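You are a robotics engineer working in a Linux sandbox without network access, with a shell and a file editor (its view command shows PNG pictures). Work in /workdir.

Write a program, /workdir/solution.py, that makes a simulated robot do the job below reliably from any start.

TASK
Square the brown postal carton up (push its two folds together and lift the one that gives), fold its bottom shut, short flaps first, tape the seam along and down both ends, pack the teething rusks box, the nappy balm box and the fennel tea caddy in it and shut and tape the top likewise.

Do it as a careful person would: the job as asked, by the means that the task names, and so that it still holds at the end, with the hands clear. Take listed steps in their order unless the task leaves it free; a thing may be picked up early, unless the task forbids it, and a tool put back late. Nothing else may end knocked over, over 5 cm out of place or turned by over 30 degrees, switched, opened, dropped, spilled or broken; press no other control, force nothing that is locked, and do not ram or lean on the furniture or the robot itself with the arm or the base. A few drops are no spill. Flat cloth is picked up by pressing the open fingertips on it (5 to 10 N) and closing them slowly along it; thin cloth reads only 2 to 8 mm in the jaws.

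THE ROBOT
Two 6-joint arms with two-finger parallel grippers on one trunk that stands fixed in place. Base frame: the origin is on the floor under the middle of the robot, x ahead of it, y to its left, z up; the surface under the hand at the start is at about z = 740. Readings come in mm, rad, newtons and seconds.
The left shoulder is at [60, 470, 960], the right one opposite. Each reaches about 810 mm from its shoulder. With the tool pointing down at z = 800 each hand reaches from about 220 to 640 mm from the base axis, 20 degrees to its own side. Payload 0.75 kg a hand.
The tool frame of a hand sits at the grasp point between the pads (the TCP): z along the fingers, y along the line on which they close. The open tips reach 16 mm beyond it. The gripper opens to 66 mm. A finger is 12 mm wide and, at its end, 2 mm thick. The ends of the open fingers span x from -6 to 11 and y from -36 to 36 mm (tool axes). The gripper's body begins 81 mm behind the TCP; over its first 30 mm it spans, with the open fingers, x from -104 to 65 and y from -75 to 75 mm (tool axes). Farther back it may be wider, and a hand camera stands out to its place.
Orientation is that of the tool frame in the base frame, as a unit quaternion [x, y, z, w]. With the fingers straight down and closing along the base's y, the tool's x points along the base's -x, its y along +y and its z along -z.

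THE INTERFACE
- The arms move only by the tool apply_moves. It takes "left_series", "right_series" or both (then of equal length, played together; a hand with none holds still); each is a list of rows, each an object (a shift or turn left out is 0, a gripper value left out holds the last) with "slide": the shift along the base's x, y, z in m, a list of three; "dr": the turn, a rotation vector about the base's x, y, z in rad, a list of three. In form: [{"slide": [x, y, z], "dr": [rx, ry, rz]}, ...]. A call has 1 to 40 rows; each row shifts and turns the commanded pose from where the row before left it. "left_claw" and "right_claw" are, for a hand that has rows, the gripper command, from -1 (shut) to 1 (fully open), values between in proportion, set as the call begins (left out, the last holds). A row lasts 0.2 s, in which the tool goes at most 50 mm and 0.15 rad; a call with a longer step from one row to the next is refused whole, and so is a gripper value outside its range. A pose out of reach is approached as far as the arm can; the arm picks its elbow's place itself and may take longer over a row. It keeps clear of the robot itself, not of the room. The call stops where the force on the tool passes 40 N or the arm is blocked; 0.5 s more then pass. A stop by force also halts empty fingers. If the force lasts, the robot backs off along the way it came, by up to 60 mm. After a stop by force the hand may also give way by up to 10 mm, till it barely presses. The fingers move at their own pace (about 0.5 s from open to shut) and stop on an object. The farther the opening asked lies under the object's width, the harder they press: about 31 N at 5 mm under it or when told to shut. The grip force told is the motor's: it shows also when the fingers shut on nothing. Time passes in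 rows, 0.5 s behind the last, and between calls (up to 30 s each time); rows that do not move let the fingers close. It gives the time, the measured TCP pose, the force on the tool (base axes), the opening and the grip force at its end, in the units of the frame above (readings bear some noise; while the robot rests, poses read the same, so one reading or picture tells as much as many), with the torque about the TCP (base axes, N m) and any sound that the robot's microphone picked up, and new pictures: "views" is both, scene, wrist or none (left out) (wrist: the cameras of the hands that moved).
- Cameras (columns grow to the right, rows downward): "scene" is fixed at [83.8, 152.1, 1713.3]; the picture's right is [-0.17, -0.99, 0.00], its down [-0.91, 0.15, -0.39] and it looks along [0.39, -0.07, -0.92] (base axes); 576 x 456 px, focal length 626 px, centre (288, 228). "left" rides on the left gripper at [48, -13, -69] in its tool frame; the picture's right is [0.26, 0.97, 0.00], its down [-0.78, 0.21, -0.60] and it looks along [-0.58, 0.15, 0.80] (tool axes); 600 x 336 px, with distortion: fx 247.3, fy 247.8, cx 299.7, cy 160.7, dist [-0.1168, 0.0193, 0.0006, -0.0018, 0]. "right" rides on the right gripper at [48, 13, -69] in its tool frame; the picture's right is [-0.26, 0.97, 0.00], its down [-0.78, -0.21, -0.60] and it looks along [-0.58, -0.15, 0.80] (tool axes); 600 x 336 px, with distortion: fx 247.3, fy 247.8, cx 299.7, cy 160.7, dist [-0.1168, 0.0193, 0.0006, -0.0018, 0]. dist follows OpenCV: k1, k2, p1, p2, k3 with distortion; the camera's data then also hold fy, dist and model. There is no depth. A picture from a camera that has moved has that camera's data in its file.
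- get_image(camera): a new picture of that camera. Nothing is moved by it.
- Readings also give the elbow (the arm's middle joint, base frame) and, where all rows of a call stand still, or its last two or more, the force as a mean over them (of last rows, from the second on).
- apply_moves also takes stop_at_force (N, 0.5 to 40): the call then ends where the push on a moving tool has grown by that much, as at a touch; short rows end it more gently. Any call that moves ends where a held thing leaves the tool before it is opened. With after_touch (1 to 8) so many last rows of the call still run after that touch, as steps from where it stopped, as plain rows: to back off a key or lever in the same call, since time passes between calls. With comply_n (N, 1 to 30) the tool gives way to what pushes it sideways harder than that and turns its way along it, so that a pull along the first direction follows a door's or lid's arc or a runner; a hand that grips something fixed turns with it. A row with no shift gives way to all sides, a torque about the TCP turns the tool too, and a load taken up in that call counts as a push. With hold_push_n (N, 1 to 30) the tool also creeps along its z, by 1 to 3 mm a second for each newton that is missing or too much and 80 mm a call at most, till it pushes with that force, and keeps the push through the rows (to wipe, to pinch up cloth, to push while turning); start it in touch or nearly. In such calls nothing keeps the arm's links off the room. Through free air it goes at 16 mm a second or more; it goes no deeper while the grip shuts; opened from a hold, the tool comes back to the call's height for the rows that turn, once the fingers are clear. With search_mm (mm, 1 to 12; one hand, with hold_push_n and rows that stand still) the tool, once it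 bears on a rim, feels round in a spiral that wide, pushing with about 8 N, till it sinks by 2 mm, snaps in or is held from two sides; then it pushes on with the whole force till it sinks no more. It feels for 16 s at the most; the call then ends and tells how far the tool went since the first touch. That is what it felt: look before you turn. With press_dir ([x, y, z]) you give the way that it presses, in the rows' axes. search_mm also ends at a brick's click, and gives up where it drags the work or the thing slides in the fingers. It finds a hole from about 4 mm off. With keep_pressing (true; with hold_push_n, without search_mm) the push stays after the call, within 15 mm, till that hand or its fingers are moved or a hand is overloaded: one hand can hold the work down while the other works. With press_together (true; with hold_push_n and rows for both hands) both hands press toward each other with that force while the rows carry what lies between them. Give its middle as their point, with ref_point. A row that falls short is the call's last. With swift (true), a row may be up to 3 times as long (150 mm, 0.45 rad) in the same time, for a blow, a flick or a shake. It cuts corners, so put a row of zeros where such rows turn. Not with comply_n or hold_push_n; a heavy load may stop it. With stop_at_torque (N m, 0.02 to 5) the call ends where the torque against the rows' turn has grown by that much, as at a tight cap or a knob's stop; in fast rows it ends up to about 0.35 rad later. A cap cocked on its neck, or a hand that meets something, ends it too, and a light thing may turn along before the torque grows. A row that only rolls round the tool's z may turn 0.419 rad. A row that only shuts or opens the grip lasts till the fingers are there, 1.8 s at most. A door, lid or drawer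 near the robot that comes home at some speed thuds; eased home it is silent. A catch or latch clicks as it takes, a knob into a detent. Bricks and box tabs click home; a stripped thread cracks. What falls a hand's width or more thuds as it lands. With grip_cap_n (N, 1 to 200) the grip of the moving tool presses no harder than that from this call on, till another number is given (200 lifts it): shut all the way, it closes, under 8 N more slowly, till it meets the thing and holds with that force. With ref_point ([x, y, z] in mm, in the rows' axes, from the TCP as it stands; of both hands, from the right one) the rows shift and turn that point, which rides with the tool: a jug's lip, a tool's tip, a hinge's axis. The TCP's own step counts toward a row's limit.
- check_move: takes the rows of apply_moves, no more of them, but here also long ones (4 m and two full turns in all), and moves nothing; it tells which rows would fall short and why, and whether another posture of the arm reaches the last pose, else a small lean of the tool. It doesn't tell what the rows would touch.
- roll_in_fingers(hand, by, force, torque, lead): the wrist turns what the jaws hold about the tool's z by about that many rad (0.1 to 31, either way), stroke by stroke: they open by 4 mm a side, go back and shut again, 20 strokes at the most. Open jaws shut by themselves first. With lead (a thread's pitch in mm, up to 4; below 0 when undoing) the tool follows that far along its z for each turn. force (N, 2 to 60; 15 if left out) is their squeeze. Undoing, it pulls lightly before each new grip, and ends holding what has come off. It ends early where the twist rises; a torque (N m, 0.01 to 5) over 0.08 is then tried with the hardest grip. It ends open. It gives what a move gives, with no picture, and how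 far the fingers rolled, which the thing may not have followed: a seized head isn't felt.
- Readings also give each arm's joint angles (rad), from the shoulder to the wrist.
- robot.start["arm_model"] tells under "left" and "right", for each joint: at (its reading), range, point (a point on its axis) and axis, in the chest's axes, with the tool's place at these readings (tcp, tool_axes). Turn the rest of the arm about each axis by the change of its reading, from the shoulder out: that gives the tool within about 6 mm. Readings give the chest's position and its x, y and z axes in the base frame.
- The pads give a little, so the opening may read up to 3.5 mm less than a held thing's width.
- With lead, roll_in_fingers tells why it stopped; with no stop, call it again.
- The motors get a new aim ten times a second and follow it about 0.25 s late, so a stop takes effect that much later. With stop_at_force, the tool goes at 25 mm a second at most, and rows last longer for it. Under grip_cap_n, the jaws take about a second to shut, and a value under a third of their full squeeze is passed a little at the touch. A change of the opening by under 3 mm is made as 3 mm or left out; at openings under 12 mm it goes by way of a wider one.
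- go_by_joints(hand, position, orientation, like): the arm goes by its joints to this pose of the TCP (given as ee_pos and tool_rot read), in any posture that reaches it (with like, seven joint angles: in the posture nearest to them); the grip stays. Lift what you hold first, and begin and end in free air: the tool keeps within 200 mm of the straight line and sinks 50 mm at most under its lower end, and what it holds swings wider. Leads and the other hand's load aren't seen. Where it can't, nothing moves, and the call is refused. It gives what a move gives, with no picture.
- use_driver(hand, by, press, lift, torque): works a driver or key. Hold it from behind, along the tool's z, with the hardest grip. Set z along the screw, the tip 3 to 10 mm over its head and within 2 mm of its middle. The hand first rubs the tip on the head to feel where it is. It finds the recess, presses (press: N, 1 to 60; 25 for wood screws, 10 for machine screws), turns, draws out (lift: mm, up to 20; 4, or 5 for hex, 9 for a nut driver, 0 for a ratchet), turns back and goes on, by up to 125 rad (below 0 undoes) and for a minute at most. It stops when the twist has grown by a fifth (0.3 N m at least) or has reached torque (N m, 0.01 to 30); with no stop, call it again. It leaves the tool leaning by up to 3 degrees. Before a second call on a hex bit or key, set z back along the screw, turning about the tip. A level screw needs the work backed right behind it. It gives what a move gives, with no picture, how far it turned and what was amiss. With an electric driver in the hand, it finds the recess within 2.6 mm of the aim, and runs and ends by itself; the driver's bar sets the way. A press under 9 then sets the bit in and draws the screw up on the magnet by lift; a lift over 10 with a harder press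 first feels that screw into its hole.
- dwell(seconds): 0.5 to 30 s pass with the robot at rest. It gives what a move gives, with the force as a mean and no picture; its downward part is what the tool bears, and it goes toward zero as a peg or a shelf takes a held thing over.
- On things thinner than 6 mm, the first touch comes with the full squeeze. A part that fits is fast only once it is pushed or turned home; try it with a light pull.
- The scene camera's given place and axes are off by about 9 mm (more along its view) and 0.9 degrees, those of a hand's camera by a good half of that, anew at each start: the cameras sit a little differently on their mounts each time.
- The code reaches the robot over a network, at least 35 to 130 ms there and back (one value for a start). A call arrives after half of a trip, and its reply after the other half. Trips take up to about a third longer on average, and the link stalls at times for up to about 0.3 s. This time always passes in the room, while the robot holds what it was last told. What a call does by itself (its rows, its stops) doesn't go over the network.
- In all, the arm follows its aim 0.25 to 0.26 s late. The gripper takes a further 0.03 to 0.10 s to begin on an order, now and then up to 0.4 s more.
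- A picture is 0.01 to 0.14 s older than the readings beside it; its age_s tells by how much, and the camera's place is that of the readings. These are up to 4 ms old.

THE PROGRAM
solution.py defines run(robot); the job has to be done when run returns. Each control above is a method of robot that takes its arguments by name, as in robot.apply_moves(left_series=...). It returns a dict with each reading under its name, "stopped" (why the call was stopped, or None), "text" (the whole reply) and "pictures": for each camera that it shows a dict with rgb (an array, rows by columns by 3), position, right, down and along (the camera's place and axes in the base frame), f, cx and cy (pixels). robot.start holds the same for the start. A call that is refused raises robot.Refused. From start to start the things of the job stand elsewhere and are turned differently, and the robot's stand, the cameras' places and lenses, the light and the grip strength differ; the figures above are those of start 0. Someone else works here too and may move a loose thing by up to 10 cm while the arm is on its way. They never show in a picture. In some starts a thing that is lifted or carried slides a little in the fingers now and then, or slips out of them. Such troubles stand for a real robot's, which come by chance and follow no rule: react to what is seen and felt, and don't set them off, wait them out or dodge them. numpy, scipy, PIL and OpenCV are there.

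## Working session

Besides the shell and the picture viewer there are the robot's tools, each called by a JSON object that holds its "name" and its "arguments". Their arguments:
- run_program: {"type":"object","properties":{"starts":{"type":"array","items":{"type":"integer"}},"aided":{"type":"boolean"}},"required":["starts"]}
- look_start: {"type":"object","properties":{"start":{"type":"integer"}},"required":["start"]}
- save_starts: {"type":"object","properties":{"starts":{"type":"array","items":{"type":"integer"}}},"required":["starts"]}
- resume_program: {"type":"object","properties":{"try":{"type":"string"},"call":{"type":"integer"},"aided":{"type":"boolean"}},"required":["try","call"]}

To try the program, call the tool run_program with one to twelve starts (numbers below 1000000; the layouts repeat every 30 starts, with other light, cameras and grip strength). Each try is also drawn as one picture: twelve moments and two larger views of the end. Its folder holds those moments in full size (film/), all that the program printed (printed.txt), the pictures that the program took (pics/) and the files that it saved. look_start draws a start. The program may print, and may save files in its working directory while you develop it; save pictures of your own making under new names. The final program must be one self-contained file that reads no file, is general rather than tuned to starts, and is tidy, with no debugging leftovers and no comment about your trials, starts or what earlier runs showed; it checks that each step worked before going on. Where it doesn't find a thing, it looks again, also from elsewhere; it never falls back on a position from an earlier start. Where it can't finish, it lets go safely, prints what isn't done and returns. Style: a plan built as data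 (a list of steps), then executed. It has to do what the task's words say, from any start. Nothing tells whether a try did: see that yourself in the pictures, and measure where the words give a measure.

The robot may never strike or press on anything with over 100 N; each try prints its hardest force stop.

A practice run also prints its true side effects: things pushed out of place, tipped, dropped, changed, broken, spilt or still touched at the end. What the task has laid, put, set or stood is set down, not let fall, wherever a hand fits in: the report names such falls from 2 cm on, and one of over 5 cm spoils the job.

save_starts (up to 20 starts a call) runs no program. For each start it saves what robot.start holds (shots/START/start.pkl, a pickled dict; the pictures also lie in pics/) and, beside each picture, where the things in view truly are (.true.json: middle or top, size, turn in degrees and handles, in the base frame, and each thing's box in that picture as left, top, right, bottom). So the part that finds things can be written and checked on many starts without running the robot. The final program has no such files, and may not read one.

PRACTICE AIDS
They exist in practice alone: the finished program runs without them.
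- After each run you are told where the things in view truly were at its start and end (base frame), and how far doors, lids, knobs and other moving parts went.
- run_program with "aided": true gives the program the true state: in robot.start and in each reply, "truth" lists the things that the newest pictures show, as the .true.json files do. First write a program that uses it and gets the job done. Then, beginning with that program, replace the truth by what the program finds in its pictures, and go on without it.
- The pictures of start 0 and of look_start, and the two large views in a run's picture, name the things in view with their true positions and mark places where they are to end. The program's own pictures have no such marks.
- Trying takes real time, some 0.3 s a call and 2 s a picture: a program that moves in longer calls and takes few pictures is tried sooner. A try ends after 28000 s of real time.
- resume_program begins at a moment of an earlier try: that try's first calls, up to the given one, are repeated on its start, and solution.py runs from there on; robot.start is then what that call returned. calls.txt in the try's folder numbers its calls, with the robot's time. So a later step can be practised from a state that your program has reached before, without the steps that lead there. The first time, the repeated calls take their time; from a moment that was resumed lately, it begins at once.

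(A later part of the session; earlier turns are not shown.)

```bash
cd /workdir/dev; for f in fl.py pk.py tc.py see.py ld.py vt.py dry.py geo.py R L LS S; do echo "#### $f"; cat $f; done; cat /tmp/t1.py
```

```text
#### fl.py
def put_gun(b, g):
    Rg = rot(Z, g['yaw']); p = A(*g['centre']) + Rg @ ROLLER; W = raise_path(p, Rg)[::-1]
    b.go(right=[(W[0][0] + 60 * Z, W[0][1]), W[0]], v=20)
    b.carry['right'] = 2 * Z
    b.go(right=W[1:], v=10, w=.06, tail=2); gunerr(b); b.carry['right'] = 0 * Z; b.pt['right'] = 0 * Z
    b.go(right=gunat(p, Rg), right_claw=.6, tail=3); gunerr(b)
    b.go(right=gunat(p + 130 * Z, Rg), v=20, free='r', tail=1, views='scene'); log(b.truth().get('red tape gun'))
def clampat(s, C, K, phi, half, F=0, t=0):
    return tip(C + K @ A(0, s * half, 0), K @ rot(Y, phi) @ rot(X, -s * (90 - t)) @ framex(-Z, s * Y), -s * F * K[:, 1])
def tipover(b, E=A(410, -20, 0)):
    G, K = upright(b); C = G - 25 * K[:, 0]; y0 = np.degrees(np.arctan2(K[1, 0], K[0, 0])); K1 = np.eye(3); E = A(*E[:2], 740 + 123.5 + 25)
    b.swing(**{h: clampat(s, C + 170 * Z, K, 0, 170, 0, 40) for h, s in HAND})
    pair(b, clampat, [(C + 20 * Z, K, 0, 115, 0, 15), (C, K, 0, 105)], left_claw=.9, right_claw=.9, free='lr', tail=1)
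    pair(b, clampat, [(C, K, 0, 88.5), (C, K, 0, 88.5, 10)], v=5, fr=1.5, tail=1, views='scene'); b.state()
    P = lambda t: (A(*(C + (E - C) * t)[:2], 740 + 148.5 * sind(90 * t) + 136.5 * cosd(90 * t) + 15), rot(Z, y0 * (1 - t)), 90 * t, 88.5, 10)
    for t0 in (0, .5): pair(b, clampat, [P(t) for t in t0 + np.linspace(0, .5, 6)], v=10, w=.07, tail=1, views='scene'); b.state()
    pair(b, clampat, [(E - 3 * Z, K1, 90, 88.5, 10)], v=4, tail=1); b.state()
    pair(b, clampat, [(E, K1, 90, 88.5, 0), (E, K1, 90, 110)], v=5, fr=1.5)
    pair(b, clampat, [(E + 60 * Z, K1, 90, 140)], free='lr', views='scene'); b.state()
def upend(b, E=A(372, 45, 0), top=52):
    G, R = b.carton(); v = -unit(R[:, 1] * A(1, 1, 0)); K = np.column_stack([v, np.cross(Z, v), Z]); y0 = np.degrees(np.arctan2(v[1], v[0]))
    def f(s, P, M, back=0, a=0, out=0):
        Q = rot(X, -s * a); R = Q @ DOWN
        return tip(P + M @ (A(45, s * (86.75 + out), 50.5) + Q @ A(0, 0, 60 + back)), M @ R)
    M0 = K @ rot(Y, -90)
    b.swing(**{h: (A(300, s * 260 - 20, 1000), rot(Y, -45) @ DOWN) for h, s in HAND}, left_claw=.3, right_claw=.3, free='lr')
    pair(b, f, [(G + 30 * Z, M0, 70, 0, 60), (G + 10 * Z, M0, 60)], free='lr', tail=1)
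    pair(b, f, [(G, M0, 45)], free='lr', tail=1, v=10)
    pair(b, f, [(G, M0, 0)], v=8, tail=1, views='both'); b.state()
    pair(b, f, [(G, M0, 0)], left_claw=-1, right_claw=-1, tail=4); b.state()
    P = lambda t: (A(*(G + (E - G) * t)[:2], 740 + 52.25 * sind(90 * t) + 123.5 * cosd(90 * t) + 20), rot(Z, y0 * (1 - t)) @ rot(Y, 90 * t - 90))
    for t0 in (0, .5): pair(b, f, [P(t) for t in t0 + np.linspace(0, .5, 6)], v=12, w=.06, tail=1, views='scene'); b.state()
    P, M = P(1); P = P - 25 * Z
    pair(b, f, [(P, M)], v=4, tail=1); b.state()
    pair(b, f, [(P, M, 0, a) for a in np.linspace(0, top, 7)], v=10, w=.06, tail=4, views='scene'); b.state(); a = .57 * (top - 10)
    pair(b, f, [(P, M, 0, a) for a in np.linspace(top, a, 4)], v=10, w=.06, tail=1); b.state()
    pair(b, f, [(P, M, 0, a)], left_claw=.2, right_claw=.2, tail=2)
    pair(b, f, [(P, M, 60, a), (P, M, 110, a, 40)], v=20, tail=1, free='lr', views='scene'); b.state()
#### pk.py
GOODS = [('teething rusks box', 70, 46, 22, 12, 0, 0, [(-20, -13), (-44, -13)]), ('nappy balm box', 34, 40, 16, 12, 90, 15, [(45, -12), (-17, -12)]), ('fennel tea caddy', 72, 53, 22, -10, 0, 0, [(-12, 45), (-12, 45)])]
def pack(b, name, H, W, deep, lean, turn, off, path):
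    t = b.truth()[name]; G, K = upright(b); G[2] = 747; log(name, t['centre'], t['yaw'], t['size'])
    M0 = rot(Z, t['yaw'] % 180 - 90 if 'caddy' not in name else 0); B = A(*t['centre'][:2], 744); M1 = K @ rot(Z, turn)
    R = rot(X, -lean) @ framex(-Z, Y); at = lambda p, M: tip(p + M @ A(0, off, H - deep), M @ R); op = min(1, (W + 18) / 33 - 1)
    b.swing(left=at(B + 130 * Z, M0), left_claw=op, free='l', tail=1, views='wrist')
    b.go(left=at(B + 45 * Z, M0), v=20, free='l', tail=1)
    b.go(left=at(B, M0), v=8, tail=1)
    b.go(left=at(B, M0), left_claw=-1, grip_cap_n=15, tail=7); log('w', b.last['left_grip_width'], b.last['left_grasp_force'])
    P = [G + K @ A(n, l, 0) for n, l in path]
    b.go(left=[at(B + 30 * Z, M0)], v=8)
    b.go(left=[at(A(*B[:2], 900), M0), at(A(P[0][0], P[0][1] + 200, 945), slerp(M0, M1, .6)), at(P[0] + 198 * Z, M1)], v=25, free='l', tail=1, views='both'); where(b, name)
    b.go(left=at(P[0] + 50 * Z, M1), v=15, free='l', tail=1); where(b, name)
    b.go(left=[at(P[0] + 8 * Z, M1), at(P[1] + 6 * Z, M1)], v=6, tail=1, views='scene'); where(b, name)
    b.go(left=at(P[1] - 2 * Z, M1), v=3, tail=1); where(b, name)
    b.go(left=at(P[1] - 2 * Z, M1), left_claw=(W + 12) / 33 - 1, tail=3)
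    b.go(left=[at(P[1] + 30 * Z, M1), at(A(*P[0][:2], 747) * .4 + P[1] * .6 + 70 * Z, M1), at(P[1] + 160 * Z, M1)], v=15, free='l', tail=1)
    b.go(left=at(A(P[1][0], P[1][1] + 200, 930), M1), free='l', views='scene'); b.state()
    for g in GOODS: where(b, g[0])
def where(b, name):
    t = b.truth(0).get(name)
    if t and b.carton(): G, K = upright(b); G[2] = 747; log('      ', name[:6], K.T @ (A(*t['centre']) - G), t['yaw'], t.get('tilt'))
#### tc.py
def shift(b, E=A(385, -70, 0), psi=13, a=22):
    G, K = upright(b); H = G + 47 * Z; E = A(*E[:2], H[2]); d = psi - np.degrees(np.arctan2(K[1, 0], K[0, 0]))
    def f(s, t, up=0):
        Q = rot(X, -s * a); R = Q @ DOWN; M = rot(Z, d * t) @ K
        return tip(H + (E - H) * t + M @ (A(0, s * 86.75, 3.5) + Q @ A(0, 0, 66) - up * R[:, 2]), M @ R)
    b.swing(**{h: f(s, 0, 90) for h, s in HAND}, left_claw=.2, right_claw=.2, free='lr')
    pair(b, f, [(0, 50)], free='lr', tail=1)
    pair(b, f, [(0, 0)], v=10, tail=1, free='lr')
    pair(b, f, [(0, 0)], left_claw=-1, right_claw=-1, grip_cap_n=200, tail=3); b.state()
    pair(b, f, [(t,) for t in np.linspace(0, 1, 5)], v=10, w=.08, tail=2); b.state()
    pair(b, f, [(1,)], left_claw=.2, right_claw=.2, tail=2); b.state()
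    pair(b, f, [(1, 70)], v=20, tail=1, free='lr', views='scene'); b.state()
def nearf(a, off=0, F=0):
    t = np.interp(a, [0, 60, 90], [30, 20, 10]); r = np.interp(a, [0, 90], [66, 55]); N = A(-cosd(a), 0, sind(a))
    return A(-(121.75 - r * sind(a)), 35, r * cosd(a)) + N * (off + 4), rot(Y, -t) @ rot(Z, -15) @ framex(-Z, -Y), -F * N
def shortf(s, a, off=0, F=0):
    t = np.interp(a, [0, 70, 100, 150], [25, 15, 10, -5] if s > 0 else [40, 30, 25, 25]); k = np.interp(a, [0, 30, 60], [30, 15, 0]) * (s > 0)
    r = np.interp(a, [90, 150], [66, 60]); N = A(s * cosd(a), 0, sind(a))
    return A(s * (121.75 - r * sind(a)), 0, r * cosd(a)) + N * (off + 2 + 6 * abs(cosd(a + t))), rot(X, k) @ rot(Y, s * t) @ framex(-Z, -s * X), -F * N
def longf(s, a, off=0, F=0, n=0):
    t = np.interp(a, [-25, 40, 90], [58, 42, 35]); r = np.interp(a, [40, 90], [68, 56]); N = A(0, s * cosd(a), sind(a))
    return A(n, s * (86.75 - r * sind(a)), 3.5 + r * cosd(a)) + N * (off + 2 + 6 * abs(cosd(a + t))), rot(X, -s * t) @ framex(-Z, -s * Y), -F * N
def topshorts(b):
    at = site(b); up = lambda w, z: at(A(*w[0][:2], z), w[1]); f = lambda s, *w: at(*shortf(-s, *w))
    b.swing(left=up(shortf(-1, 0, 30), 140), right=up(shortf(1, 0, 30), 140), left_claw=.5, right_claw=.5, free='lr')
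    pair(b, f, [(0, 30), (0, 12)], v=15, free='lr', tail=1)
    for As in ([0, 15, 30], [45, 60, 75], [92]):
        pair(b, f, [(a, 0, min(a / 25, 4)) for a in As], v=6, tail=1, views='scene'); b.state()
    for As in ([105, 120], [130, 140], [155]):
        b.go(right=[f(-1, a, 0, 4) for a in As], v=6, tail=1, views='scene'); b.state()
    b.r.dwell(seconds=15)
    b.go(right=[f(-1, a) for a in (140, 125, 110, 95, 80)], left=[f(1, a) for a in (85, 75, 65, 55, 45)], v=8, tail=1); b.state()
    b.go(right=up(shortf(1, 50), 130), left=up(shortf(-1, 30), 130), free='lr', views='scene'); b.state()
def toplongs(b):
    at = site(b); up = lambda s, n, l, z: at(A(n, s * l, z), rot(X, -s * 40) @ framex(-Z, -s * Y))
    b.swing(left=at(*nearf(50, 75)), right=up(-1, 20, 180, 130), left_claw=-1, right_claw=.8, free='lr')
    b.go(left=[at(*nearf(50, 15)), at(*nearf(60, 0, 2)), at(*nearf(75, 0, 3)), at(*nearf(92, 0, 4))], v=8, tail=2); b.state()
    b.go(right=[at(*longf(-1, -23, o, 0, 20)) for o in (35, 12)], v=15, free='r', tail=1)
    for As in ([-23, -10, 0, 15, 30], [45, 60, 75], [90]):
        b.go(right=[at(*longf(-1, a, 0, np.interp(a, [-23, 30, 90], [0, 3, 9]), 20)) for a in As], v=6, tail=1, views='scene'); b.state()
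    b.go(left=[at(*nearf(90, 10)), at(nearf(90, 115)[0], nearf(40)[1])], v=15, free='l'); b.state()
    b.go(left=up(1, 0, 180, 130), left_claw=.8, free='l')
    b.go(left=[at(*longf(1, -23, o)) for o in (35, 12)], v=15, free='l', tail=1)
    for As in ([-23, -10, 0, 15, 30], [45, 60, 75], [90]):
        b.go(left=[at(*longf(1, a, 0, np.interp(a, [-23, 30, 90], [0, 3, 9]))) for a in As], v=6, tail=1, views='scene'); b.state()
def letgo(b):
    at = site(b); up = lambda s, n, l, z: at(A(n, s * l, z), rot(X, -s * 40) @ framex(-Z, -s * Y)); b.r.dwell(seconds=10)
    pair(b, lambda s, a: at(*longf(s, a, 0, 0, 20 * (s < 0))), [(a,) for a in (80, 65, 50, 40)], v=8, tail=1); b.state()
    pair(b, up, [(0, 150, 150)], free='lr', views='scene'); b.state()
#### see.py
class Prism:
    """A convex polygon in the xy plane, drawn out from z0 to z1, with a colour name."""
    def __init__(s, poly, z0, z1, colour):
        P = np.asarray(poly, float); k = len(P); e = np.roll(P, -1, 0) - P; s.colour = colour
        s.V = np.r_[np.c_[P, np.full(k, z0)], np.c_[P, np.full(k, z1)]]; s.mid = s.V.mean(0)
        N = np.c_[e[:, 1], -e[:, 0], np.zeros(k)]; N /= np.linalg.norm(N, axis=1)[:, None]
        N *= np.sign(((s.V[:k] - s.mid) * N).sum(1))[:, None]
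        s.N = np.r_[N, [-Z, Z]]; s.D = np.r_[(s.V[:k] * N).sum(1), -z0, z1]; i = np.arange(k); j = (i + 1) % k
        s.edges = np.r_[np.c_[i, j, i, 0 * i + k], np.c_[i + k, j + k, i, 0 * i + k + 1], np.c_[j, j + k, i, j]]
        s.sharp = ((s.N[s.edges[:, 2]] * s.N[s.edges[:, 3]]).sum(1) < .5) & (np.ptp(s.V, axis=0).min() > 8)
def block(x, y, z, colour): return Prism([(x[0], y[0]), (x[1], y[0]), (x[1], y[1]), (x[0], y[1])], *z, colour)
def drum(x, y, r, z, colour): return Prism([(x + r * cosd(a), y + r * sind(a)) for a in range(0, 360, 12)], *z, colour)
def cast(solids, eye, rays):
    """For each ray from the eye: the distance to the first solid, that solid's index (-1: none) and its normal there."""
    far = np.full(len(rays), np.inf); which = np.full(len(rays), -1); normal = np.zeros((len(rays), 3))
    for k, (o, R, S) in enumerate(solids):
        N = S.N @ R.T; slope = rays @ N.T; t = (S.D - N @ (eye - o)) / np.where(np.abs(slope) < 1e-9, 1e-9, slope)
        enter = np.where(slope < 0, t, -np.inf); t0 = enter.max(1)
        hit = (t0 < np.where(slope >= 0, t, np.inf).min(1)) & (t0 > 0) & (t0 < far)
        far[hit] = t0[hit]; which[hit] = k; normal[hit] = N[enter.argmax(1)[hit]]
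    return far, which, normal
def ramp(x, a, b): return np.clip((x - a) / (b - a), 0, 1)
class View:
    """One undistorted picture with its camera. `err` is a turn (degrees) about `pivot` and a shift (mm) of that camera."""
    def __init__(s, pic, white=None, pivot=None):
        s.K = A([pic['f'], 0, pic['cx']], [0, pic.get('fy', pic['f']), pic['cy']], [0, 0, 1]); s.rgb = np.ascontiguousarray(pic['rgb'])
        if pic.get('dist') is not None: s.rgb = cv2.undistort(s.rgb, s.K, A(*pic['dist']))
        s.c = A(*pic['position']); s.R = Rot.from_matrix(np.column_stack([pic['right'], pic['down'], pic['along']])).as_matrix()
        s.pivot = s.c if pivot is None else pivot; s.size = A(s.rgb.shape[1], s.rgb.shape[0]); s.maps = {}; s.blind = []
        L = np.log(cv2.GaussianBlur(s.rgb.astype(np.float32), (0, 0), .7) + 6)
        s.lum, s.a, s.b = L.mean(2), L[..., 0] - L[..., 1], L[..., 1] - L[..., 2]
        s.white = s.table_colour() if white is None else white; s.a -= s.white[0]; s.b -= s.white[1]
    def table_colour(s):
        P = np.array([(x, y, 740) for x in range(220, 640, 10) for y in range(-550, 480, 10)], float); px = s.project(P); px = px[s.inside(px)]
        lum, a, b = (s.read(m, px) for m in (s.lum, s.a, s.b)); k = lum > np.percentile(lum, 45); a, b = a[k], b[k]; k = np.ones(len(a), bool)
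        for _ in range(3): w = A(np.median(a[k]), np.median(b[k])); k = np.hypot(a - w[0], b - w[1]) < .08; k |= not k.any()
        return w
    def camera(s, err=None):
        if err is None: return s.c, s.R
        Q = RV(np.radians(err[:3])); return s.pivot + Q @ (s.c - s.pivot) + err[3:], Q @ s.R
    def correct(s, err): s.c, s.R = s.camera(err); s.pivot = s.pivot + err[3:]
    def project(s, P, err=None):
        c, R = s.camera(err); q = (P - c) @ R @ s.K.T; return q[..., :2] / np.maximum(q[..., 2:], 1e-3)
    def rays(s, px, err=None):
        d = np.c_[px, np.ones(len(px))] @ np.linalg.inv(s.K).T @ s.camera(err)[1].T; return d / np.linalg.norm(d, axis=1)[:, None]
    def inside(s, px, margin=3): return ((px > margin) & (px < s.size - 1 - margin)).all(-1)
    def read(s, image, px):
        p = px.astype(np.float32).reshape(-1, px.shape[-2], 2)
        return cv2.remap(image, p[..., 0], p[..., 1], cv2.INTER_LINEAR, borderMode=cv2.BORDER_REPLICATE).reshape(px.shape[:-1])
    def map(s, colour):
        """How much each pixel looks like that colour, from 0 to 1."""
        if colour not in s.maps:
            if colour == 'dark': m = ramp(np.exp(s.lum), 105, 35) * ramp(np.hypot(s.a, s.b), .3, .12)
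            else:
                (a, b), wide = TINTS[colour]; along = (s.a * a + s.b * b) / (a * a + b * b); off = np.abs(s.a * b - s.b * a) / (a * a + b * b)
                m = np.clip(along, 0, 1) * ramp(off, 2 * wide, wide) * (ramp(along, 2.8, 2) if colour == 'kraft' else 1)
            s.maps[colour] = m.astype(np.float32)
        return s.maps[colour]
TINTS = dict(kraft=((.17, .245), .35), red=((.95, .1), .25), orange=((.42, .62), .25), yellow=((.12, .75), .25), green=((-.35, .45), .4), blue=((-.4, -.35), .4))
def outline(view, solids, err, spacing):
    """Visible points of the solids' edges: solid index, place on it, normal in the picture, and whether it ends that colour."""
    eye = view.camera(err)[0]; K, L, T, rim = [], [], [], []
    for k, (o, R, S) in enumerate(solids):
        front = S.N @ (R.T @ (eye - o)) > S.D; f, g = front[S.edges[:, 2]], front[S.edges[:, 3]]
        for (i, j, _, _), edge in zip(S.edges[(f != g) | (f & g & S.sharp)], (f != g)[(f != g) | (f & g & S.sharp)]):
            a, b = S.V[i], S.V[j]; length = np.linalg.norm(np.cross(b - a, unit(R.T @ (eye - o) - (a + b) / 2)))
            n = int(min(60, length * view.K[0, 0] / np.linalg.norm(o + R @ (a + b) / 2 - eye) / spacing + .6))
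            L += [a + (b - a) * (t + .5) / n for t in range(n)]; T += [unit(b - a)] * n; K += [k] * n; rim += [edge] * n
    if not K: return np.zeros(0, int), np.zeros((0, 3)), np.zeros((0, 2)), np.zeros(0, bool)
    K, L, T, rim = np.array(K), np.array(L), np.array(T), np.array(rim); P = placed(solids, K, L); px = view.project(P, err)
    t = view.project(placed(solids, K, L + T), err) - px; n = np.c_[t[:, 1], -t[:, 0]] / (np.linalg.norm(t, axis=1)[:, None] + 1e-9)
    mid = np.array([S.mid for _, _, S in solids])[K]; inner = L + 2 * (mid - L) / np.linalg.norm(mid - L, axis=1)[:, None]
    n *= np.where(((view.project(placed(solids, K, inner), err) - px) * n).sum(1) > 0, -1, 1)[:, None]
    d = np.linalg.norm(P - eye, axis=1); ok = view.inside(px) & (cast(solids + view.blind, eye, (P - eye) / d[:, None])[0] > d - 1)
    pad = np.maximum(2, 5 * view.K[0, 0] / d)[:, None] * n
    far, which, normal = cast(solids + view.blind, eye, view.rays(px + pad, err)); own = cast(solids, eye, view.rays(px - pad, err))[2]
    colours = np.array([S.colour for _, _, S in solids + view.blind] + ['']); ends = rim & (colours[which] != colours[K]) & (colours[K] != 'any')
    ok &= (which < len(solids)) & (ends | (np.abs(far - d) > 25) | ((normal * own).sum(1) < .8) | (colours[which] != colours[K]))
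    return K[ok], L[ok], n[ok], ends[ok]
def placed(solids, K, L):
    return np.array([o for o, _, _ in solids])[K] + np.einsum('nij,nj->ni', np.array([R for _, R, _ in solids])[K], L)
def steps_near(view, px, n, colours, reach):
    """The four clearest steps in the picture along each normal: where they are (px) and how clear (0 to 1)."""
    x = np.arange(-reach - 2, reach + 2.1, .5); t = np.c_[-n[:, 1], n[:, 0]]; G = np.zeros((len(px), len(x) - 4))
    def slope(image, k):
        p = sum(view.read(image, px[k, None] + x[:, None] * n[k, None] + d * t[k, None]) for d in (-2, 0, 2)) / 3; return p[:, :-4] - p[:, 4:]
    for colour in set(colours):
        k = colours == colour
        G[k] = slope(view.map(colour), k) / .25 if colour else np.sqrt(slope(view.lum, k) ** 2 + slope(view.a, k) ** 2 + slope(view.b, k) ** 2) / .09
    l, m, r = G[:, :-2], G[:, 1:-1], G[:, 2:]; peak = np.where((m > l) & (m >= r) & (m > .2), m, 0); best = np.argsort(-peak, 1)[:, :4]
    l, m, r, peak = (np.take_along_axis(v, best, 1) for v in (l, m, r, peak))
    return x[3:-3][best] + .25 * np.clip((l - r) / np.minimum(l - 2 * m + r, -1e-6), -1, 1), peak ** 2 / (1 + peak ** 2)
def fit(views, model, x0, sigma, reach=20, tries=80):
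    """Moves the parameters until the model's edges lie on those in the pictures.
    model(x) gives, for each view, its solids and its camera error. Returns x, its spread and the share of the outline that was found."""
    x0, sigma = np.asarray(x0, float), np.asarray(sigma, float); free = np.flatnonzero(sigma); x = x0.copy(); rng = np.random.default_rng(0)
    for reach, tries in ((reach, tries), (max(6, reach / 3), 8), (4, 1)):
        now = model(x); moved = [model(x + .05 * sigma * (np.arange(len(x)) == i)) for i in free]; J, at, clear, weight, rims = [], [], [], [], []
        for i, view in enumerate(views):
            solids, err = now[i]; K, L, n, ends = outline(view, solids, err, 5 if tries < 10 else 8)
            if len(K) == 0: continue
            px = view.project(placed(solids, K, L), err)
            J.append(np.array([((view.project(placed(m[i][0], K, L), m[i][1]) - px) * n).sum(1) / .05 for m in moved]).T)
            a, c = steps_near(view, px, n, np.where(ends, np.array([S.colour for _, _, S in solids])[K], ''), reach)
            at.append(a); clear.append(c); weight.append(np.where(ends, 1, .5)); rims.append(ends | (not ends.any()))
        if not J: return x, sigma, 0.
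        J, at, clear, weight, rims = map(np.concatenate, (J, at, clear, weight, rims)); z0 = (x - x0)[free] / sigma[free]; JJ = (J[:, :, None] * J[:, None]).reshape(len(J), -1)
        D = rng.normal(size=(tries, len(free))); D *= np.minimum(1, .6 * reach / np.sqrt(((D @ J.T) ** 2).mean(1) + 1e-9))[:, None]; D[0] = 0
        for width in np.geomspace(max(1.5, reach / 4), 1.2, 12):
            miss = at - (D @ J.T)[..., None]; w = clear * np.exp(-.5 * (miss / width) ** 2); total = w.sum(2); w *= (weight / (total + .2) / 6)[..., None] / width ** 2
            H = (w.sum(2) @ JJ).reshape(tries, len(free), -1) + np.eye(len(free))
            D += np.linalg.solve(H, ((w * miss).sum(2) @ J - (z0 + D))[..., None])[..., 0]
        k = np.argmax(np.log1p(total / .2) @ weight / 6 - .5 * ((z0 + D) ** 2).sum(1)); x[free] += D[k] * sigma[free]
    spread = np.zeros(len(x)); spread[free] = np.sqrt(np.diag(np.linalg.inv(H[k]))) * sigma[free]
    return x, spread, float(np.mean(total[k][rims] > .15))
WALLS = dict(front=block((-120, 120), (-50.5, 50.5), (0, 3.5), 'kraft'), left=block((-85, 85), (-47, 47), (0, 3.5), 'kraft'))
FLAPS = dict(front=block((-119, 119), (0, 86), (-1.75, 1.75), 'kraft'), left=block((-82, 82), (0, 86), (-1.75, 1.75), 'kraft'))
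def carton_solids(G, R, th, flaps=np.zeros(8)):
    """The carton with middle G and axes R (along the front wall, towards the top, across), opened to th degrees.
    flaps: the bottom ones, then the top ones, each in the order front, back, left, right."""
    d = A(cosd(th), 0, sind(th)); e = np.cross(Y, d); out = []
    for i, (kind, mid, N) in enumerate((('front', -85 * d, -Z), ('front', 85 * d, Z), ('left', -120 * X, -e * np.sign(e[0])), ('left', 120 * X, e * np.sign(e[0])))):
        out.append((G + R @ mid, R @ frame(N, Y), WALLS[kind]))
        for end, a in ((-1, flaps[i]), (1, flaps[4 + i])):
            out.append((G + R @ (mid + 1.75 * N + end * WALLS[kind].D[-4] * Y), R @ frame(N * cosd(a) + end * Y * sind(a), end * Y * cosd(a) - N * sind(a)), FLAPS[kind]))
    return out
def lying(x, y, yaw, th=2, z=0):
    R = rot(Z, yaw); return carton_solids(A(x, y, 743.8 + 85 * sind(th) + z), R, th)
#### ld.py
import pickle, json, glob, sys, os
exec(open('/workdir/dev/lib1.py').read())
def start(n):
    s = pickle.load(open('/workdir/shots/%d/start.pkl' % n, 'rb')); T = {}
    for c in ('left', 'right', 'scene'):
        for t in json.load(open(f'/workdir/shots/{n}/pics/000_{c}.true.json'))['things']: T[t['name'].replace('brown postal carton', 'c')] = t
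    return s, T
def hp(s, h): return np.array(s[h + '_ee_pos'], float), Rot.from_quat(s[h + '_tool_rot']).as_matrix()
#### vt.py
exec(open('/workdir/dev/ld.py').read()); exec(open('/workdir/dev/see.py').read())
def draw(view, solids, err=None, sc=2, crop=None):
    im = cv2.resize(view.rgb[..., ::-1], None, fx=sc, fy=sc, interpolation=cv2.INTER_CUBIC); K, L, n, ends = outline(view, solids, err, 3)
    px = (view.project(placed(solids, K, L), err) + .5) * sc - .5
    for p, e in zip(px, ends): cv2.circle(im, tuple(np.round(p * 16).astype(int).tolist()), 10, (0, 255, 0) if e else (255, 255, 0), -1, cv2.LINE_AA, 4)
    if crop and len(px):
        c = np.clip((px.max(0) + px.min(0)) / 2, A(*crop) / 2, A(*im.shape[1::-1]) - A(*crop) / 2).astype(int); im = im[c[1] - crop[1] // 2:c[1] + crop[1] // 2, c[0] - crop[0] // 2:c[0] + crop[0] // 2]
    return im
def sheet(ims, cols, name='a'):
    H = max(i.shape[0] for i in ims); W = max(i.shape[1] for i in ims); S = np.zeros((H * ((len(ims) + cols - 1) // cols), W * cols, 3), np.uint8)
    for k, i in enumerate(ims): S[k // cols * H:k // cols * H + i.shape[0], k % cols * W:k % cols * W + i.shape[1]] = i
    cv2.imwrite('/workdir/pics/%s.png' % name, S)
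def flatpose(T):
    c = T['c']; u = A(cosd(c['yaw']), sind(c['yaw']), 0); return A(*(A(*c['centre']) + 85 * u)[:2], c['yaw'])
#### dry.py
# dry.py RUN CALL : run solution.py against a perfect follower from that call's saved state
import sys,os,pickle,glob,runpy,numpy as np
from scipy.spatial.transform import Rotation as Rot
def states(run):
    d=glob.glob('/workdir/runs/%s*'%run)[0]; S=[]
    with open(d+'/states.pkl','rb') as f:
        while True:
            try: S.append(pickle.load(f))
            except EOFError: break
    return d,S
if __name__=='__main__':
    d,S=states(sys.argv[1]); t={int(l.split()[0]):float(l.split()[1]) for l in open(d+'/calls.txt')}; t[0]=0
    st=min(S,key=lambda s:abs(s['time_s']-t[int(sys.argv[2])])); st.setdefault('stopped',None); st['text']=''; st.pop('bot',None); st.pop('heard',None)
    os.makedirs('/tmp/dry',exist_ok=True); os.chdir('/tmp/dry'); [os.remove(f) for f in glob.glob('*')]
    M=runpy.run_path('/workdir/solution.py'); low={}
    class R:
        start=st
        def dwell(s,**k): return st
        get_image=dwell
        def dry(s,b,T,cm):
            for h in T:
                q=b.q(h)
                for p,Rr,F in cm[h]: q=M['ik'](h,p,Rr,q)
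                p=p+np.array([0,0,max(0,744-(p+16*Rr[:,2])[2])]); st[h+'_ee_pos']=list(p); st[h+'_tool_rot']=Rot.from_matrix(Rr).as_quat(); st[h+'_joint angles']=list(np.insert(q,2,0))
            st['stopped']=None; b.last=st
    try: M['run'](R())
    finally: os.system("grep -v carton log.txt | %s | sed 's/ e \\[.*\\] w/ w/' | cut -c1-200"%('cat' if len(sys.argv)>3 else "grep '!!'"))
#### geo.py
# offline clearance model (dev only)
def _box(x, y, d, n=6):
    g = np.array(np.meshgrid(*[np.linspace(a, b, max(2, int(abs(b - a) / n) + 1)) for a, b in (x, y, d)], indexing='ij')).reshape(3, -1).T
    m = np.any([np.isclose(g[:, i], v) for i, r in enumerate((x, y, d)) for v in r], 0); g = g[m]; g[:, 2] = 16 - g[:, 2]; return g
def handpts(h, w):
    f = np.vstack([_box((-6 - 24 * min(1, d / 68), 6 + 24 * min(1, d / 68)), (w / 2, w / 2 + 3 + 25 * min(1, d / 68)), (d, d + .1)) for d in range(0, 95, 5)]); f = np.r_[f, f * A(1, -1, 1)]
    return dict(tip=f[f[:, 2] > -5], fin=f[f[:, 2] <= -5], rail=_box((-35, 22), (-76, 76), (95, 125)), body=_box((-35, 25), (-35, 35), (125, 230), 10), cube=_box((45, 68), (13 * SG[h] - 12, 13 * SG[h] + 12), (88, 112)), d405=_box((-104, -35), (-21, 21), (105, 165)))
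def panels(H, K, an):
    """H: centre at the short hinge level; an: near, far, left, right flap angles."""
    P = {}
    for nm, o, half, ax, a, dz in (('near', -X, 121.75, 82, an[0], 0), ('far', X, 121.75, 82, an[1], 0), ('left', Y, 86.75, 120, an[2], 3.5), ('right', -Y, 86.75, 120, an[3], 3.5)):
        e = np.cross(Z, o); d = Z * cosd(a) - o * sind(a); c = o * half + dz * Z
        P[nm + 'F'] = (H + K @ (c + 43 * d), K @ np.column_stack([e, d, np.cross(e, d)]), A(ax, 43, 1.75))
        P[nm + 'W'] = (H + K @ (c - 92 * Z), K @ np.column_stack([e, Z, o]), A(ax + 3, 92, 1.75))
    P['slab'] = (A(-100, 0, 783), np.eye(3), A(260, 600, 50)); P['table'] = (A(600, 0, 690), np.eye(3), A(400, 900, 50))
    return P
def clear(h, p, R, w, P, lim=15):
    out = []
    for k, pts in handpts(h, w).items():
        W = p + pts @ R.T
        for nm, (c, B, s) in P.items():
            d = np.linalg.norm(np.maximum(np.abs((W - c) @ B) - s, 0), axis=1).min()
            if d < lim and not (k == 'tip' and nm[-1] == 'F'): out.append('%s-%s:%d' % (k, nm, d))
    return ' '.join(out)
def armpts(h, p, R, w):
    q = ik(h, p, R); W = np.vstack([p + v[::3] @ R.T for v in handpts(h, w).values()])
    if q is not None:
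        E, Wr = fk(h, q, True)[3:]; a = unit(E - Wr); B = frame(a, np.cross(a, Z + .01 * X))
        W = np.r_[W, [Wr + t * a + 32 * B @ A(np.cos(k), np.sin(k), 0) for t in range(-20, 300, 20) for k in range(6)]]
    return W
def apart(l, r, wl=0, wr=0):
    from scipy.spatial import cKDTree
    return cKDTree(armpts('left', *l[:2], wl)).query(armpts('right', *r[:2], wr))[0].min()
def info(h, p, R, near=None):
    D = np.linalg.norm(p - R @ A(0, 0, 199.7) - A(60, -470 * SG[h], 960)); q = ik(h, p, R, near)
    return 'D%d q%s' % (D, None if q is None else np.degrees(q[3:]).round().astype(int))
#### R
#!/usr/bin/env python3
# R RUN CALL [v]: build solution.py with the Bot state of that moment, then dry-run it
import sys,os
sys.path.insert(0,'/workdir/dev'); import dry
d,S=dry.states(sys.argv[1]); t={int(l.split()[0]):float(l.split()[1]) for l in open(d+'/calls.txt')}; t[0]=0
st=min([s for s in S if s['time_s']<=t[int(sys.argv[2])]+.15][::-1],key=lambda s:abs(s['time_s']-t[int(sys.argv[2])]))
os.chdir('/workdir/dev'); src=''.join(open(f).read() for f in open('FILES').read().split())
if 'bot' in st: src+='\nSTATE = %r\n'%st['bot']
open('/workdir/solution.py','w').write(src)
os.system('python3 dry.py %s 2>&1 | grep -v roller | tail -40'%' '.join(sys.argv[1:]))
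#### L
cat $(ls -d /workdir/runs/* | tail -${2:-1} | head -1)/log.txt | tail -n +${1:-1}
#### LS
#!/bin/bash
# short log of the last N runs: last carton line of each step
for d in $(ls -d /workdir/runs/* | tail -${1:-1}); do echo "## $d"; grep -E "=====|carton|STOP|!!|FAIL|fold|off|touch" $d/log.txt | cut -c1-130 | awk '/=====/{if(l)print "   " l; printf "%s %s %d |", $2,$3,$4; l=""; next} /^carton/{l=$0; next} {print} END{print l}'; done
#### S
#!/bin/bash
# sheet of the last N pictures of a camera in the latest run: S cam N cols scale [crop]
cd /workdir; P=$(ls -d runs/* | tail -1)/pics; python3 dev/sheet.py a ${3:-4} ${4:-0.9} $(ls $P/*$1.png | tail -$2 | sed "s/\$/${5:+@$5}/")
exec(open('/workdir/dev/vt.py').read())
ims=[]
for n in range(20):
    s,T=start(n); S=lying(*flatpose(T)); o=[]
    for cam in ('scene','right'):
        t0=time.time(); v=View(s['pictures'][cam],pivot=hp(s,cam)[0] if cam!='scene' else None)
        e,sp,q=fit([v],lambda x:[(S,x)],np.zeros(6),[.6]*3+[9]*3 if cam=='scene' else [3]*3+[6]*3,25 if cam=='scene' else 40)
        o+=[v.white.round(2).tolist(),e,'%.2f %.1fs'%(q,time.time()-t0)]
        if n in(0,9,11): ims.append(draw(v,S,e,2,(640,440)))
    print(n,*o)
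sheet(ims,2)
```

```bash
cd /workdir; ls -ld --time-style=full-iso runs/06[4-9]* runs/07*; ls runs/071_start3 | head; ls -l --time-style=full-iso runs/071_start3/pics | sed -n '2p;$p'; tail -3 runs/071_start3/calls.txt | cut -c1-200; dev/LS; du -sh runs; df -h /workdir | tail -1
```

```text
drwxr-xr-x 4 agent agent 4096 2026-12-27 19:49:38.103177025 +0000 runs/064_start10
drwxr-xr-x 4 agent agent 4096 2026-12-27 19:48:54.327175178 +0000 runs/064_start3
drwxr-xr-x 4 agent agent 4096 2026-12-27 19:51:49.319182559 +0000 runs/065_start10
drwxr-xr-x 4 agent agent 4096 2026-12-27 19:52:23.111183984 +0000 runs/065_start3
drwxr-xr-x 4 agent agent 4096 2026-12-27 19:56:51.251195294 +0000 runs/066_start10
drwxr-xr-x 4 agent agent 4096 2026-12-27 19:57:37.003197224 +0000 runs/067_start10
drwxr-xr-x 4 agent agent 4096 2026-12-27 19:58:43.615200033 +0000 runs/068_start10
drwxr-xr-x 4 agent agent 4096 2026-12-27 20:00:51.827205441 +0000 runs/069_start10
drwxr-xr-x 4 agent agent 4096 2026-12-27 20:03:25.263211913 +0000 runs/070_start3
drwxr-xr-x 4 agent agent 4096 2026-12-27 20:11:29.895232354 +0000 runs/071_start3
calls.txt
film
film.png
log.txt
pics
printed.txt
solution.py
states.pkl
-rw-r--r-- 1 agent agent    274 1970-01-01 00:00:00.000000000 +0000 000_left.json
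-rw-r--r-- 1 agent agent 382344 1970-01-01 00:00:00.000000000 +0000 160_scene.png
145 422.0 s apply_moves
146 429.2 s apply_moves
147 430.5 s apply_moves
## /workdir/runs/071_start3
0 away 0 |1 drag 4 |touch right 2 -0.4 -0.5 5.5
touch left 4 -3.2 -5.5 6.8
   carton [330 -60 748] yaw -91.1 up +w [0. 0.3] th 2
2 square 22 |touch right 3 0.4 -3.0 14.6
touch left 4 -4.6 -5.5 12.4
fold -24 -17.6 7.2
off -0.19648961912925444
touch right 5 -2.7 -8.0 3.5
   carton [420 -46 829] yaw -92.8 up +w [0. -0.1] th 85
3 stand 157 |!! joints left [347.3 183.8 976. ] [38.7 -9.1 128.3 23.3 20.7 18.3] [45.9 -10.3 129.5 -6.9 16.9 50. ]
!! joints right [339.2 -196.6 978.5] [38.9 -11.6 131.5 26.4 17.9 18.4] [45.7 -13.7 133.3 -9.7 14.8 55.7]
   carton [346 -28 876] yaw -90.7 up -v [0. -0.] th 85
4 spread 184 |   carton [349 -26 876] yaw -90.3 up -v [0. -0.] th 84 bb:-13 fb:-10
5 shorts 201 |   carton [352 -22 876] yaw -85.3 up -v [-0. -0.] th 90 bb:-13 bt:2 fb:-11 lb:97 rb:98
6 yaw 243 |   carton [370 -58 876] yaw -167.1 up -v [-0. -0.] th 90 bb:-13 fb:-11 lb:96 rb:97
7 longs 264 |   carton [369 -57 876] yaw -168.3 up -v [-0. 0.] th 90 bb:53 fb:53 lb:96 rb:97
8 seal 293 |STOP stopped in row 12 (left hand): the force on the tool passed its limit at 40 N (the readings are from after the stop); the com
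!! joints right [473.8 -449.4 1010.9] [-15.1 39.4 66.8 51.8 124.1 26.3] [-15.8 40.4 64.8 54.7 125.6 30.3]
!! joints right [488. -438.9 1038.4] [-17.8 43.7 59.3 63.6 128.9 42.4] [-15.9 40.7 63. 65. 125.5 42.4]
!! joints right [353.4 -366.9 1129.5] [-10.3 9.1 112.6 83.5 125.4 31.7] [-11.7 11.7 108. 81.4 125.7 33.2]
!! joints right [483.3 -457.5 1022.9] [-17.8 43.7 59.3 63.6 128.9 42.4] [-17.2 42.7 61.1 60.5 128. 38.3]
STOP stopped in row 33 (right hand): the force on the tool passed its limit at 58 N (the readings are from after the stop); the co
STOP stopped in row 3 (right hand): the force on the tool passed its limit at 49 N (the readings are from after the stop); the com
FAILED stops
carton [344 -124 876] yaw 176.9 up -v [0. 0.2] th 92 bb:2 bt:-2 fb:90 lb:96 rb:98
528M	runs
/dev/vda        252G  2.0G   80G   3% /
```

```bash
cd /workdir; grep -n "=====" runs/071_start3/log.txt; sed -n '/===== 6/,$p' runs/071_start3/log.txt | cut -c1-220 | tail -60
```

```text
1:===== 0 away 0.0
4:===== 1 drag 4.2
21:===== 2 square 22.7
87:===== 3 stand 157.9
118:===== 4 spread 184.3
138:===== 5 shorts 201.9
166:===== 6 yaw 243.3
184:===== 7 longs 264.4
204:===== 8 seal 293.8
carton [370 -70 876] yaw -166.9 up -v [0. -0.1] th 89 bb:65 bt:7 fb:75 ft:-4 lb:96 rb:97
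99 r [329 -399 989] e [-1.2 0.6 9.1] 1.0 F [8 2 3]
{'name': 'red tape gun', 'centre': [460.0, -416.0, 769.0], 'size': [307.0, 125.0, 58.0], 'yaw': 31.0, 'tilt': 0, 'foot_top_z': [740.0, 798.0], 'handles': [[388.0, -479.0, 769.0]]}
100 r [431 -455 907] e [-0.3 -1.2 5.8] 1.1 F [-6 0 2]
101 r [431 -452 818] e [0. 2. 2.2] 0.4 F [2 -1 4]
102 r [431 -455 773] e [0. -1.2 2.3] 0.3 F [1 0 4]
103 r [430 -455 772] e [-0.8 -1.1 1.2] 0.4 F [0 -1 6]
104 r [406 -426 853] e [-1.8 -0.9 -0. ] 0.9 F [-10 0 -2]
gun [1.2 -1. -1.9] h [1. 0.7 -1.6] 17.0 32 [732.0, 946.0] w 21.8 []
105 r [432 -428 935] e [-2.3 -1.7 -2.3] 1.2 F [-11 1 -4]
gun [1.2 -1.3 -2.6] h [2.1 -0.3 -1.5] 12.0 63 [748.0, 1065.0] w 21.8 []
!! joints right [473.8 -449.4 1010.9] [-15.1 39.4 66.8 51.8 124.1 26.3] [-15.8 40.4 64.8 54.7 125.6 30.3]
106 r [474 -449 1006] e [-14.6 12.7 -22.4] 8.0 F [-13 4 -4]
gun [2. -1.7 -2.2] h [1.6 -0.5 -1.5] 22.0 85 [803.0, 1138.0] w 21.8 []
!! joints right [488. -438.9 1038.4] [-17.8 43.7 59.3 63.6 128.9 42.4] [-15.9 40.7 63. 65. 125.5 42.4]
107 (165, 50, 56, (0, 0), -120) kin [164.4 -116.9 44.5] 51 true [162.9 -112.2 42.9] 52 ax [5.1 -2.1] F [2 0 -9] T 0.21
108 (165, 40, 56) kin [165.5 -2.3 37.9] 52 true [164.3 2.4 36.3] 52 ax [2. -1.] F [-10 -6 -6] T 0.17
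109 (165, 15, 56) kin [165. -7.4 14.2] 52 true [164.7 -2.4 12. ] 53 ax [0.7 -0.4] F [1 0 0] T 0.25
110 (165, -40, 56) kin [169.5 -5.7 -35. ] 51 true [167.8 -1.2 -37.6] 52 ax [-0.1 0.2] F [3 1 1] T 0.06
111 (132, -40, 60, (-5, 0)) kin [129.6 -1.1 -36.1] 57 true [131. 3.8 -36.9] 57 ax [-0.8 -1.3] F [14 6 -4] T -0.27
112 (130, -40, 77, (-5, 0)) kin [111. 4.3 -45.9] 76 true [110.7 9.1 -47.1] 76 ax [-1. -3.3] F [-13 -6 -5] T -0.01
113 (130, -27, 77, (-5, 0)) kin [109.6 -1.4 -29.9] 77 true [110. 4.9 -31.1] 77 ax [-0.7 -1.3] F [16 7 -5] T 0.1
114 (130, -14, 75, (-5, 0)) kin [111.5 -5.8 -14.6] 74 true [112. 1. -15.7] 74 ax [0.1 -0.2] F [16 8 -4] T 0.26
115 (130, 10, 58, (-5, 0)) kin [110.4 -3.2 11.2] 58 true [109. 2.5 9.3] 58 ax [1.1 1.8] F [13 7 -5] T 0.24
116 (110, 12, 55, (-2, -8)) kin [101.5 -26. -9.4] 54 true [100.5 -20.8 -11.9] 54 ax [4. 2.5] F [12 5 -2] T 0.03
117 (75, 12, 55, (-2, -8)) kin [75.7 -20.4 -10.3] 53 true [75.8 -16.1 -12.2] 53 ax [1.9 1.6] F [16 7 -4] T -0.39
118 (50, 12, 55, (-2, -8)) kin [63.5 -21.6 -6.5] 51 true [71.6 -15.9 -4.8] 49 ax [-0. 2.3] F [17 3 -4] T -0.51
119 (25, 12, 55, (-2, -8)) kin [48.2 -21.4 -5.8] 51 true [66.3 -18.2 1.6] 46 ax [0.8 2.4] F [18 -1 -3] T -0.5
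120 l [272 -84 962] e [47.8 15.3 15.8] 10.4 F [3 16 6]
121 l [191 47 1059] e [2.2 -3.1 11.6] 1.8 F [1 -10 1]
carton [295 -106 882] yaw 177.9 up -v [-3.1 -0. ] th 92 bb:53 fb:43 lb:96 rb:97
122 (-5, 12, 52, (-2, -8)) kin [7.9 11.8 -1.1] 47 true [50.2 5.6 30.4] 31 ax [4.2 -1. ] F [15 6 -3] T -0.74
123 (-35, 12, 48, (-2, -8)) kin [-20.4 13.8 9.9] 41 true [29.8 5.2 61.2] 20 ax [1.2 -0.2] F [14 8 0] T -1.01
124 (-60, 12, 45, (-2, -8)) kin [-40.1 7.9 18.1] 36 true [9.8 -0.8 79.3] 13 ax [0. 0.8] F [14 8 2] T -1.25
125 l [313 -68 1014] e [10. 7.3 0. ] 1.9 F [-6 17 -2]
126 l [312 -93 1001] e [9.8 2.7 6.7] 1.2 F [-6 17 2]
127 l [283 -90 942] e [-18.6 5.4 -36.1] 6.3 F [2 -4 17]
carton [314 -135 876] yaw 172.5 up -v [-0. 0.] th 90 bb:45 bt:2 fb:91 lb:96 rb:96
128 (-85, 12, 38, (-2, -6)) kin [-91.8 21.4 1.2] 35 true [-79.8 -47.3 10.4] 31 ax [12.1 9.6] F [6 6 -1] T -0.19
129 (-110, 12, 32, (-2, -6)) kin [-110.2 51.8 8.2] 26 true [-94.5 -16.8 8.4] 24 ax [2.1 6. ] F [5 1 5] T -0.56
130 (-128, 12, 28, (-2, -6)) kin [-131.1 66.5 7.4] 22 true [-112.1 -13.2 9.1] 19 ax [1.4 5.6] F [1 1 5] T -0.52
131 (-148, 12, 26) kin [-140.3 73.8 26.1] 17 true [-125.7 -8.3 11.3] 19 ax [-3.5 5. ] F [2 2 3] T -0.19
132 (-145, 0, 26) kin [-139. 85.5 25.1] 14 true [-122.3 -2.2 8.1] 17 ax [0.2 2. ] F [-14 -14 15] T -1.06
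133 (-125, 0, 26, (5, 0)) kin [-103.6 79.5 26.4] 12 true [-87.7 -4.5 9.3] 15 ax [-1.4 2.8] F [-13 -10 6] T -0.43
134 (-125, -11, 26, (5, 0)) kin [-95.6 79.3 27.1] 10 true [-77.5 0. 10.5] 12 ax [-3.5 1.8] F [-20 -17 18] T -1.05
135 (-125, -22, 26, (5, 0)) kin [-90.9 82.2 23.7] 8 true [-71.5 3.3 10.5] 10 ax [-2.3 0.9] F [-19 -19 18] T -1.65
136 (-155, 0, 38) kin [-142.4 89.8 8. ] 31 true [-107.8 -6.9 10.1] 25 ax [12.8 -5.2] F [1 0 -8] T -0.03
137 (-165, 55, 45) kin [-158.4 93.4 52.2] 39 true [-136.1 -13.6 28.6] 41 ax [11.4 -8.8] F [1 1 -11] T 0.21
138 (-100, 80, 60, (0, 0), -200) kin [-91.9 -93.6 73.5] 53 true [-84.2 -83.4 61.7] 53 ax [-25.3 -17.2] F [-6 3 -3] T 0.07
carton [344 -124 876] yaw 176.9 up -v [0. 0.2] th 92 bb:2 bt:-2 fb:90 lb:96 rb:98
139 l [350 -114 948] e [-20.7 -9.3 4. ] 2.5 F [-10 12 2]
140 l [368 49 1054] e [-11.7 -6.1 -1. ] 1.6 F [9 -9 2]
!! joints right [353.4 -366.9 1129.5] [-10.3 9.1 112.6 83.5 125.4 31.7] [-11.7 11.7 108. 81.4 125.7 33.2]
141 r [398 -395 1110] e [-89.9 66.3 81. ] 11.6 F [-10 1 -3]
!! joints right [483.3 -457.5 1022.9] [-17.8 43.7 59.3 63.6 128.9 42.4] [-17.2 42.7 61.1 60.5 128. 38.3]
STOP stopped in row 33 (right hand): the force on the tool passed its limit at 58 N (the readings are from after the stop); the commanded pose is now the measured one
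142 r [333 -361 924] e [-98.2 93. 152.7] 20.8 F [-3 0 2]
gun [10. -1.2 -40.2] h [29.8 0.8 17.4] 42.0 51 [731.0, 1026.0] w 21.8 []
STOP stopped in row 3 (right hand): the force on the tool passed its limit at 49 N (the readings are from after the stop); the commanded pose is now the measured one
FAILED stops
```

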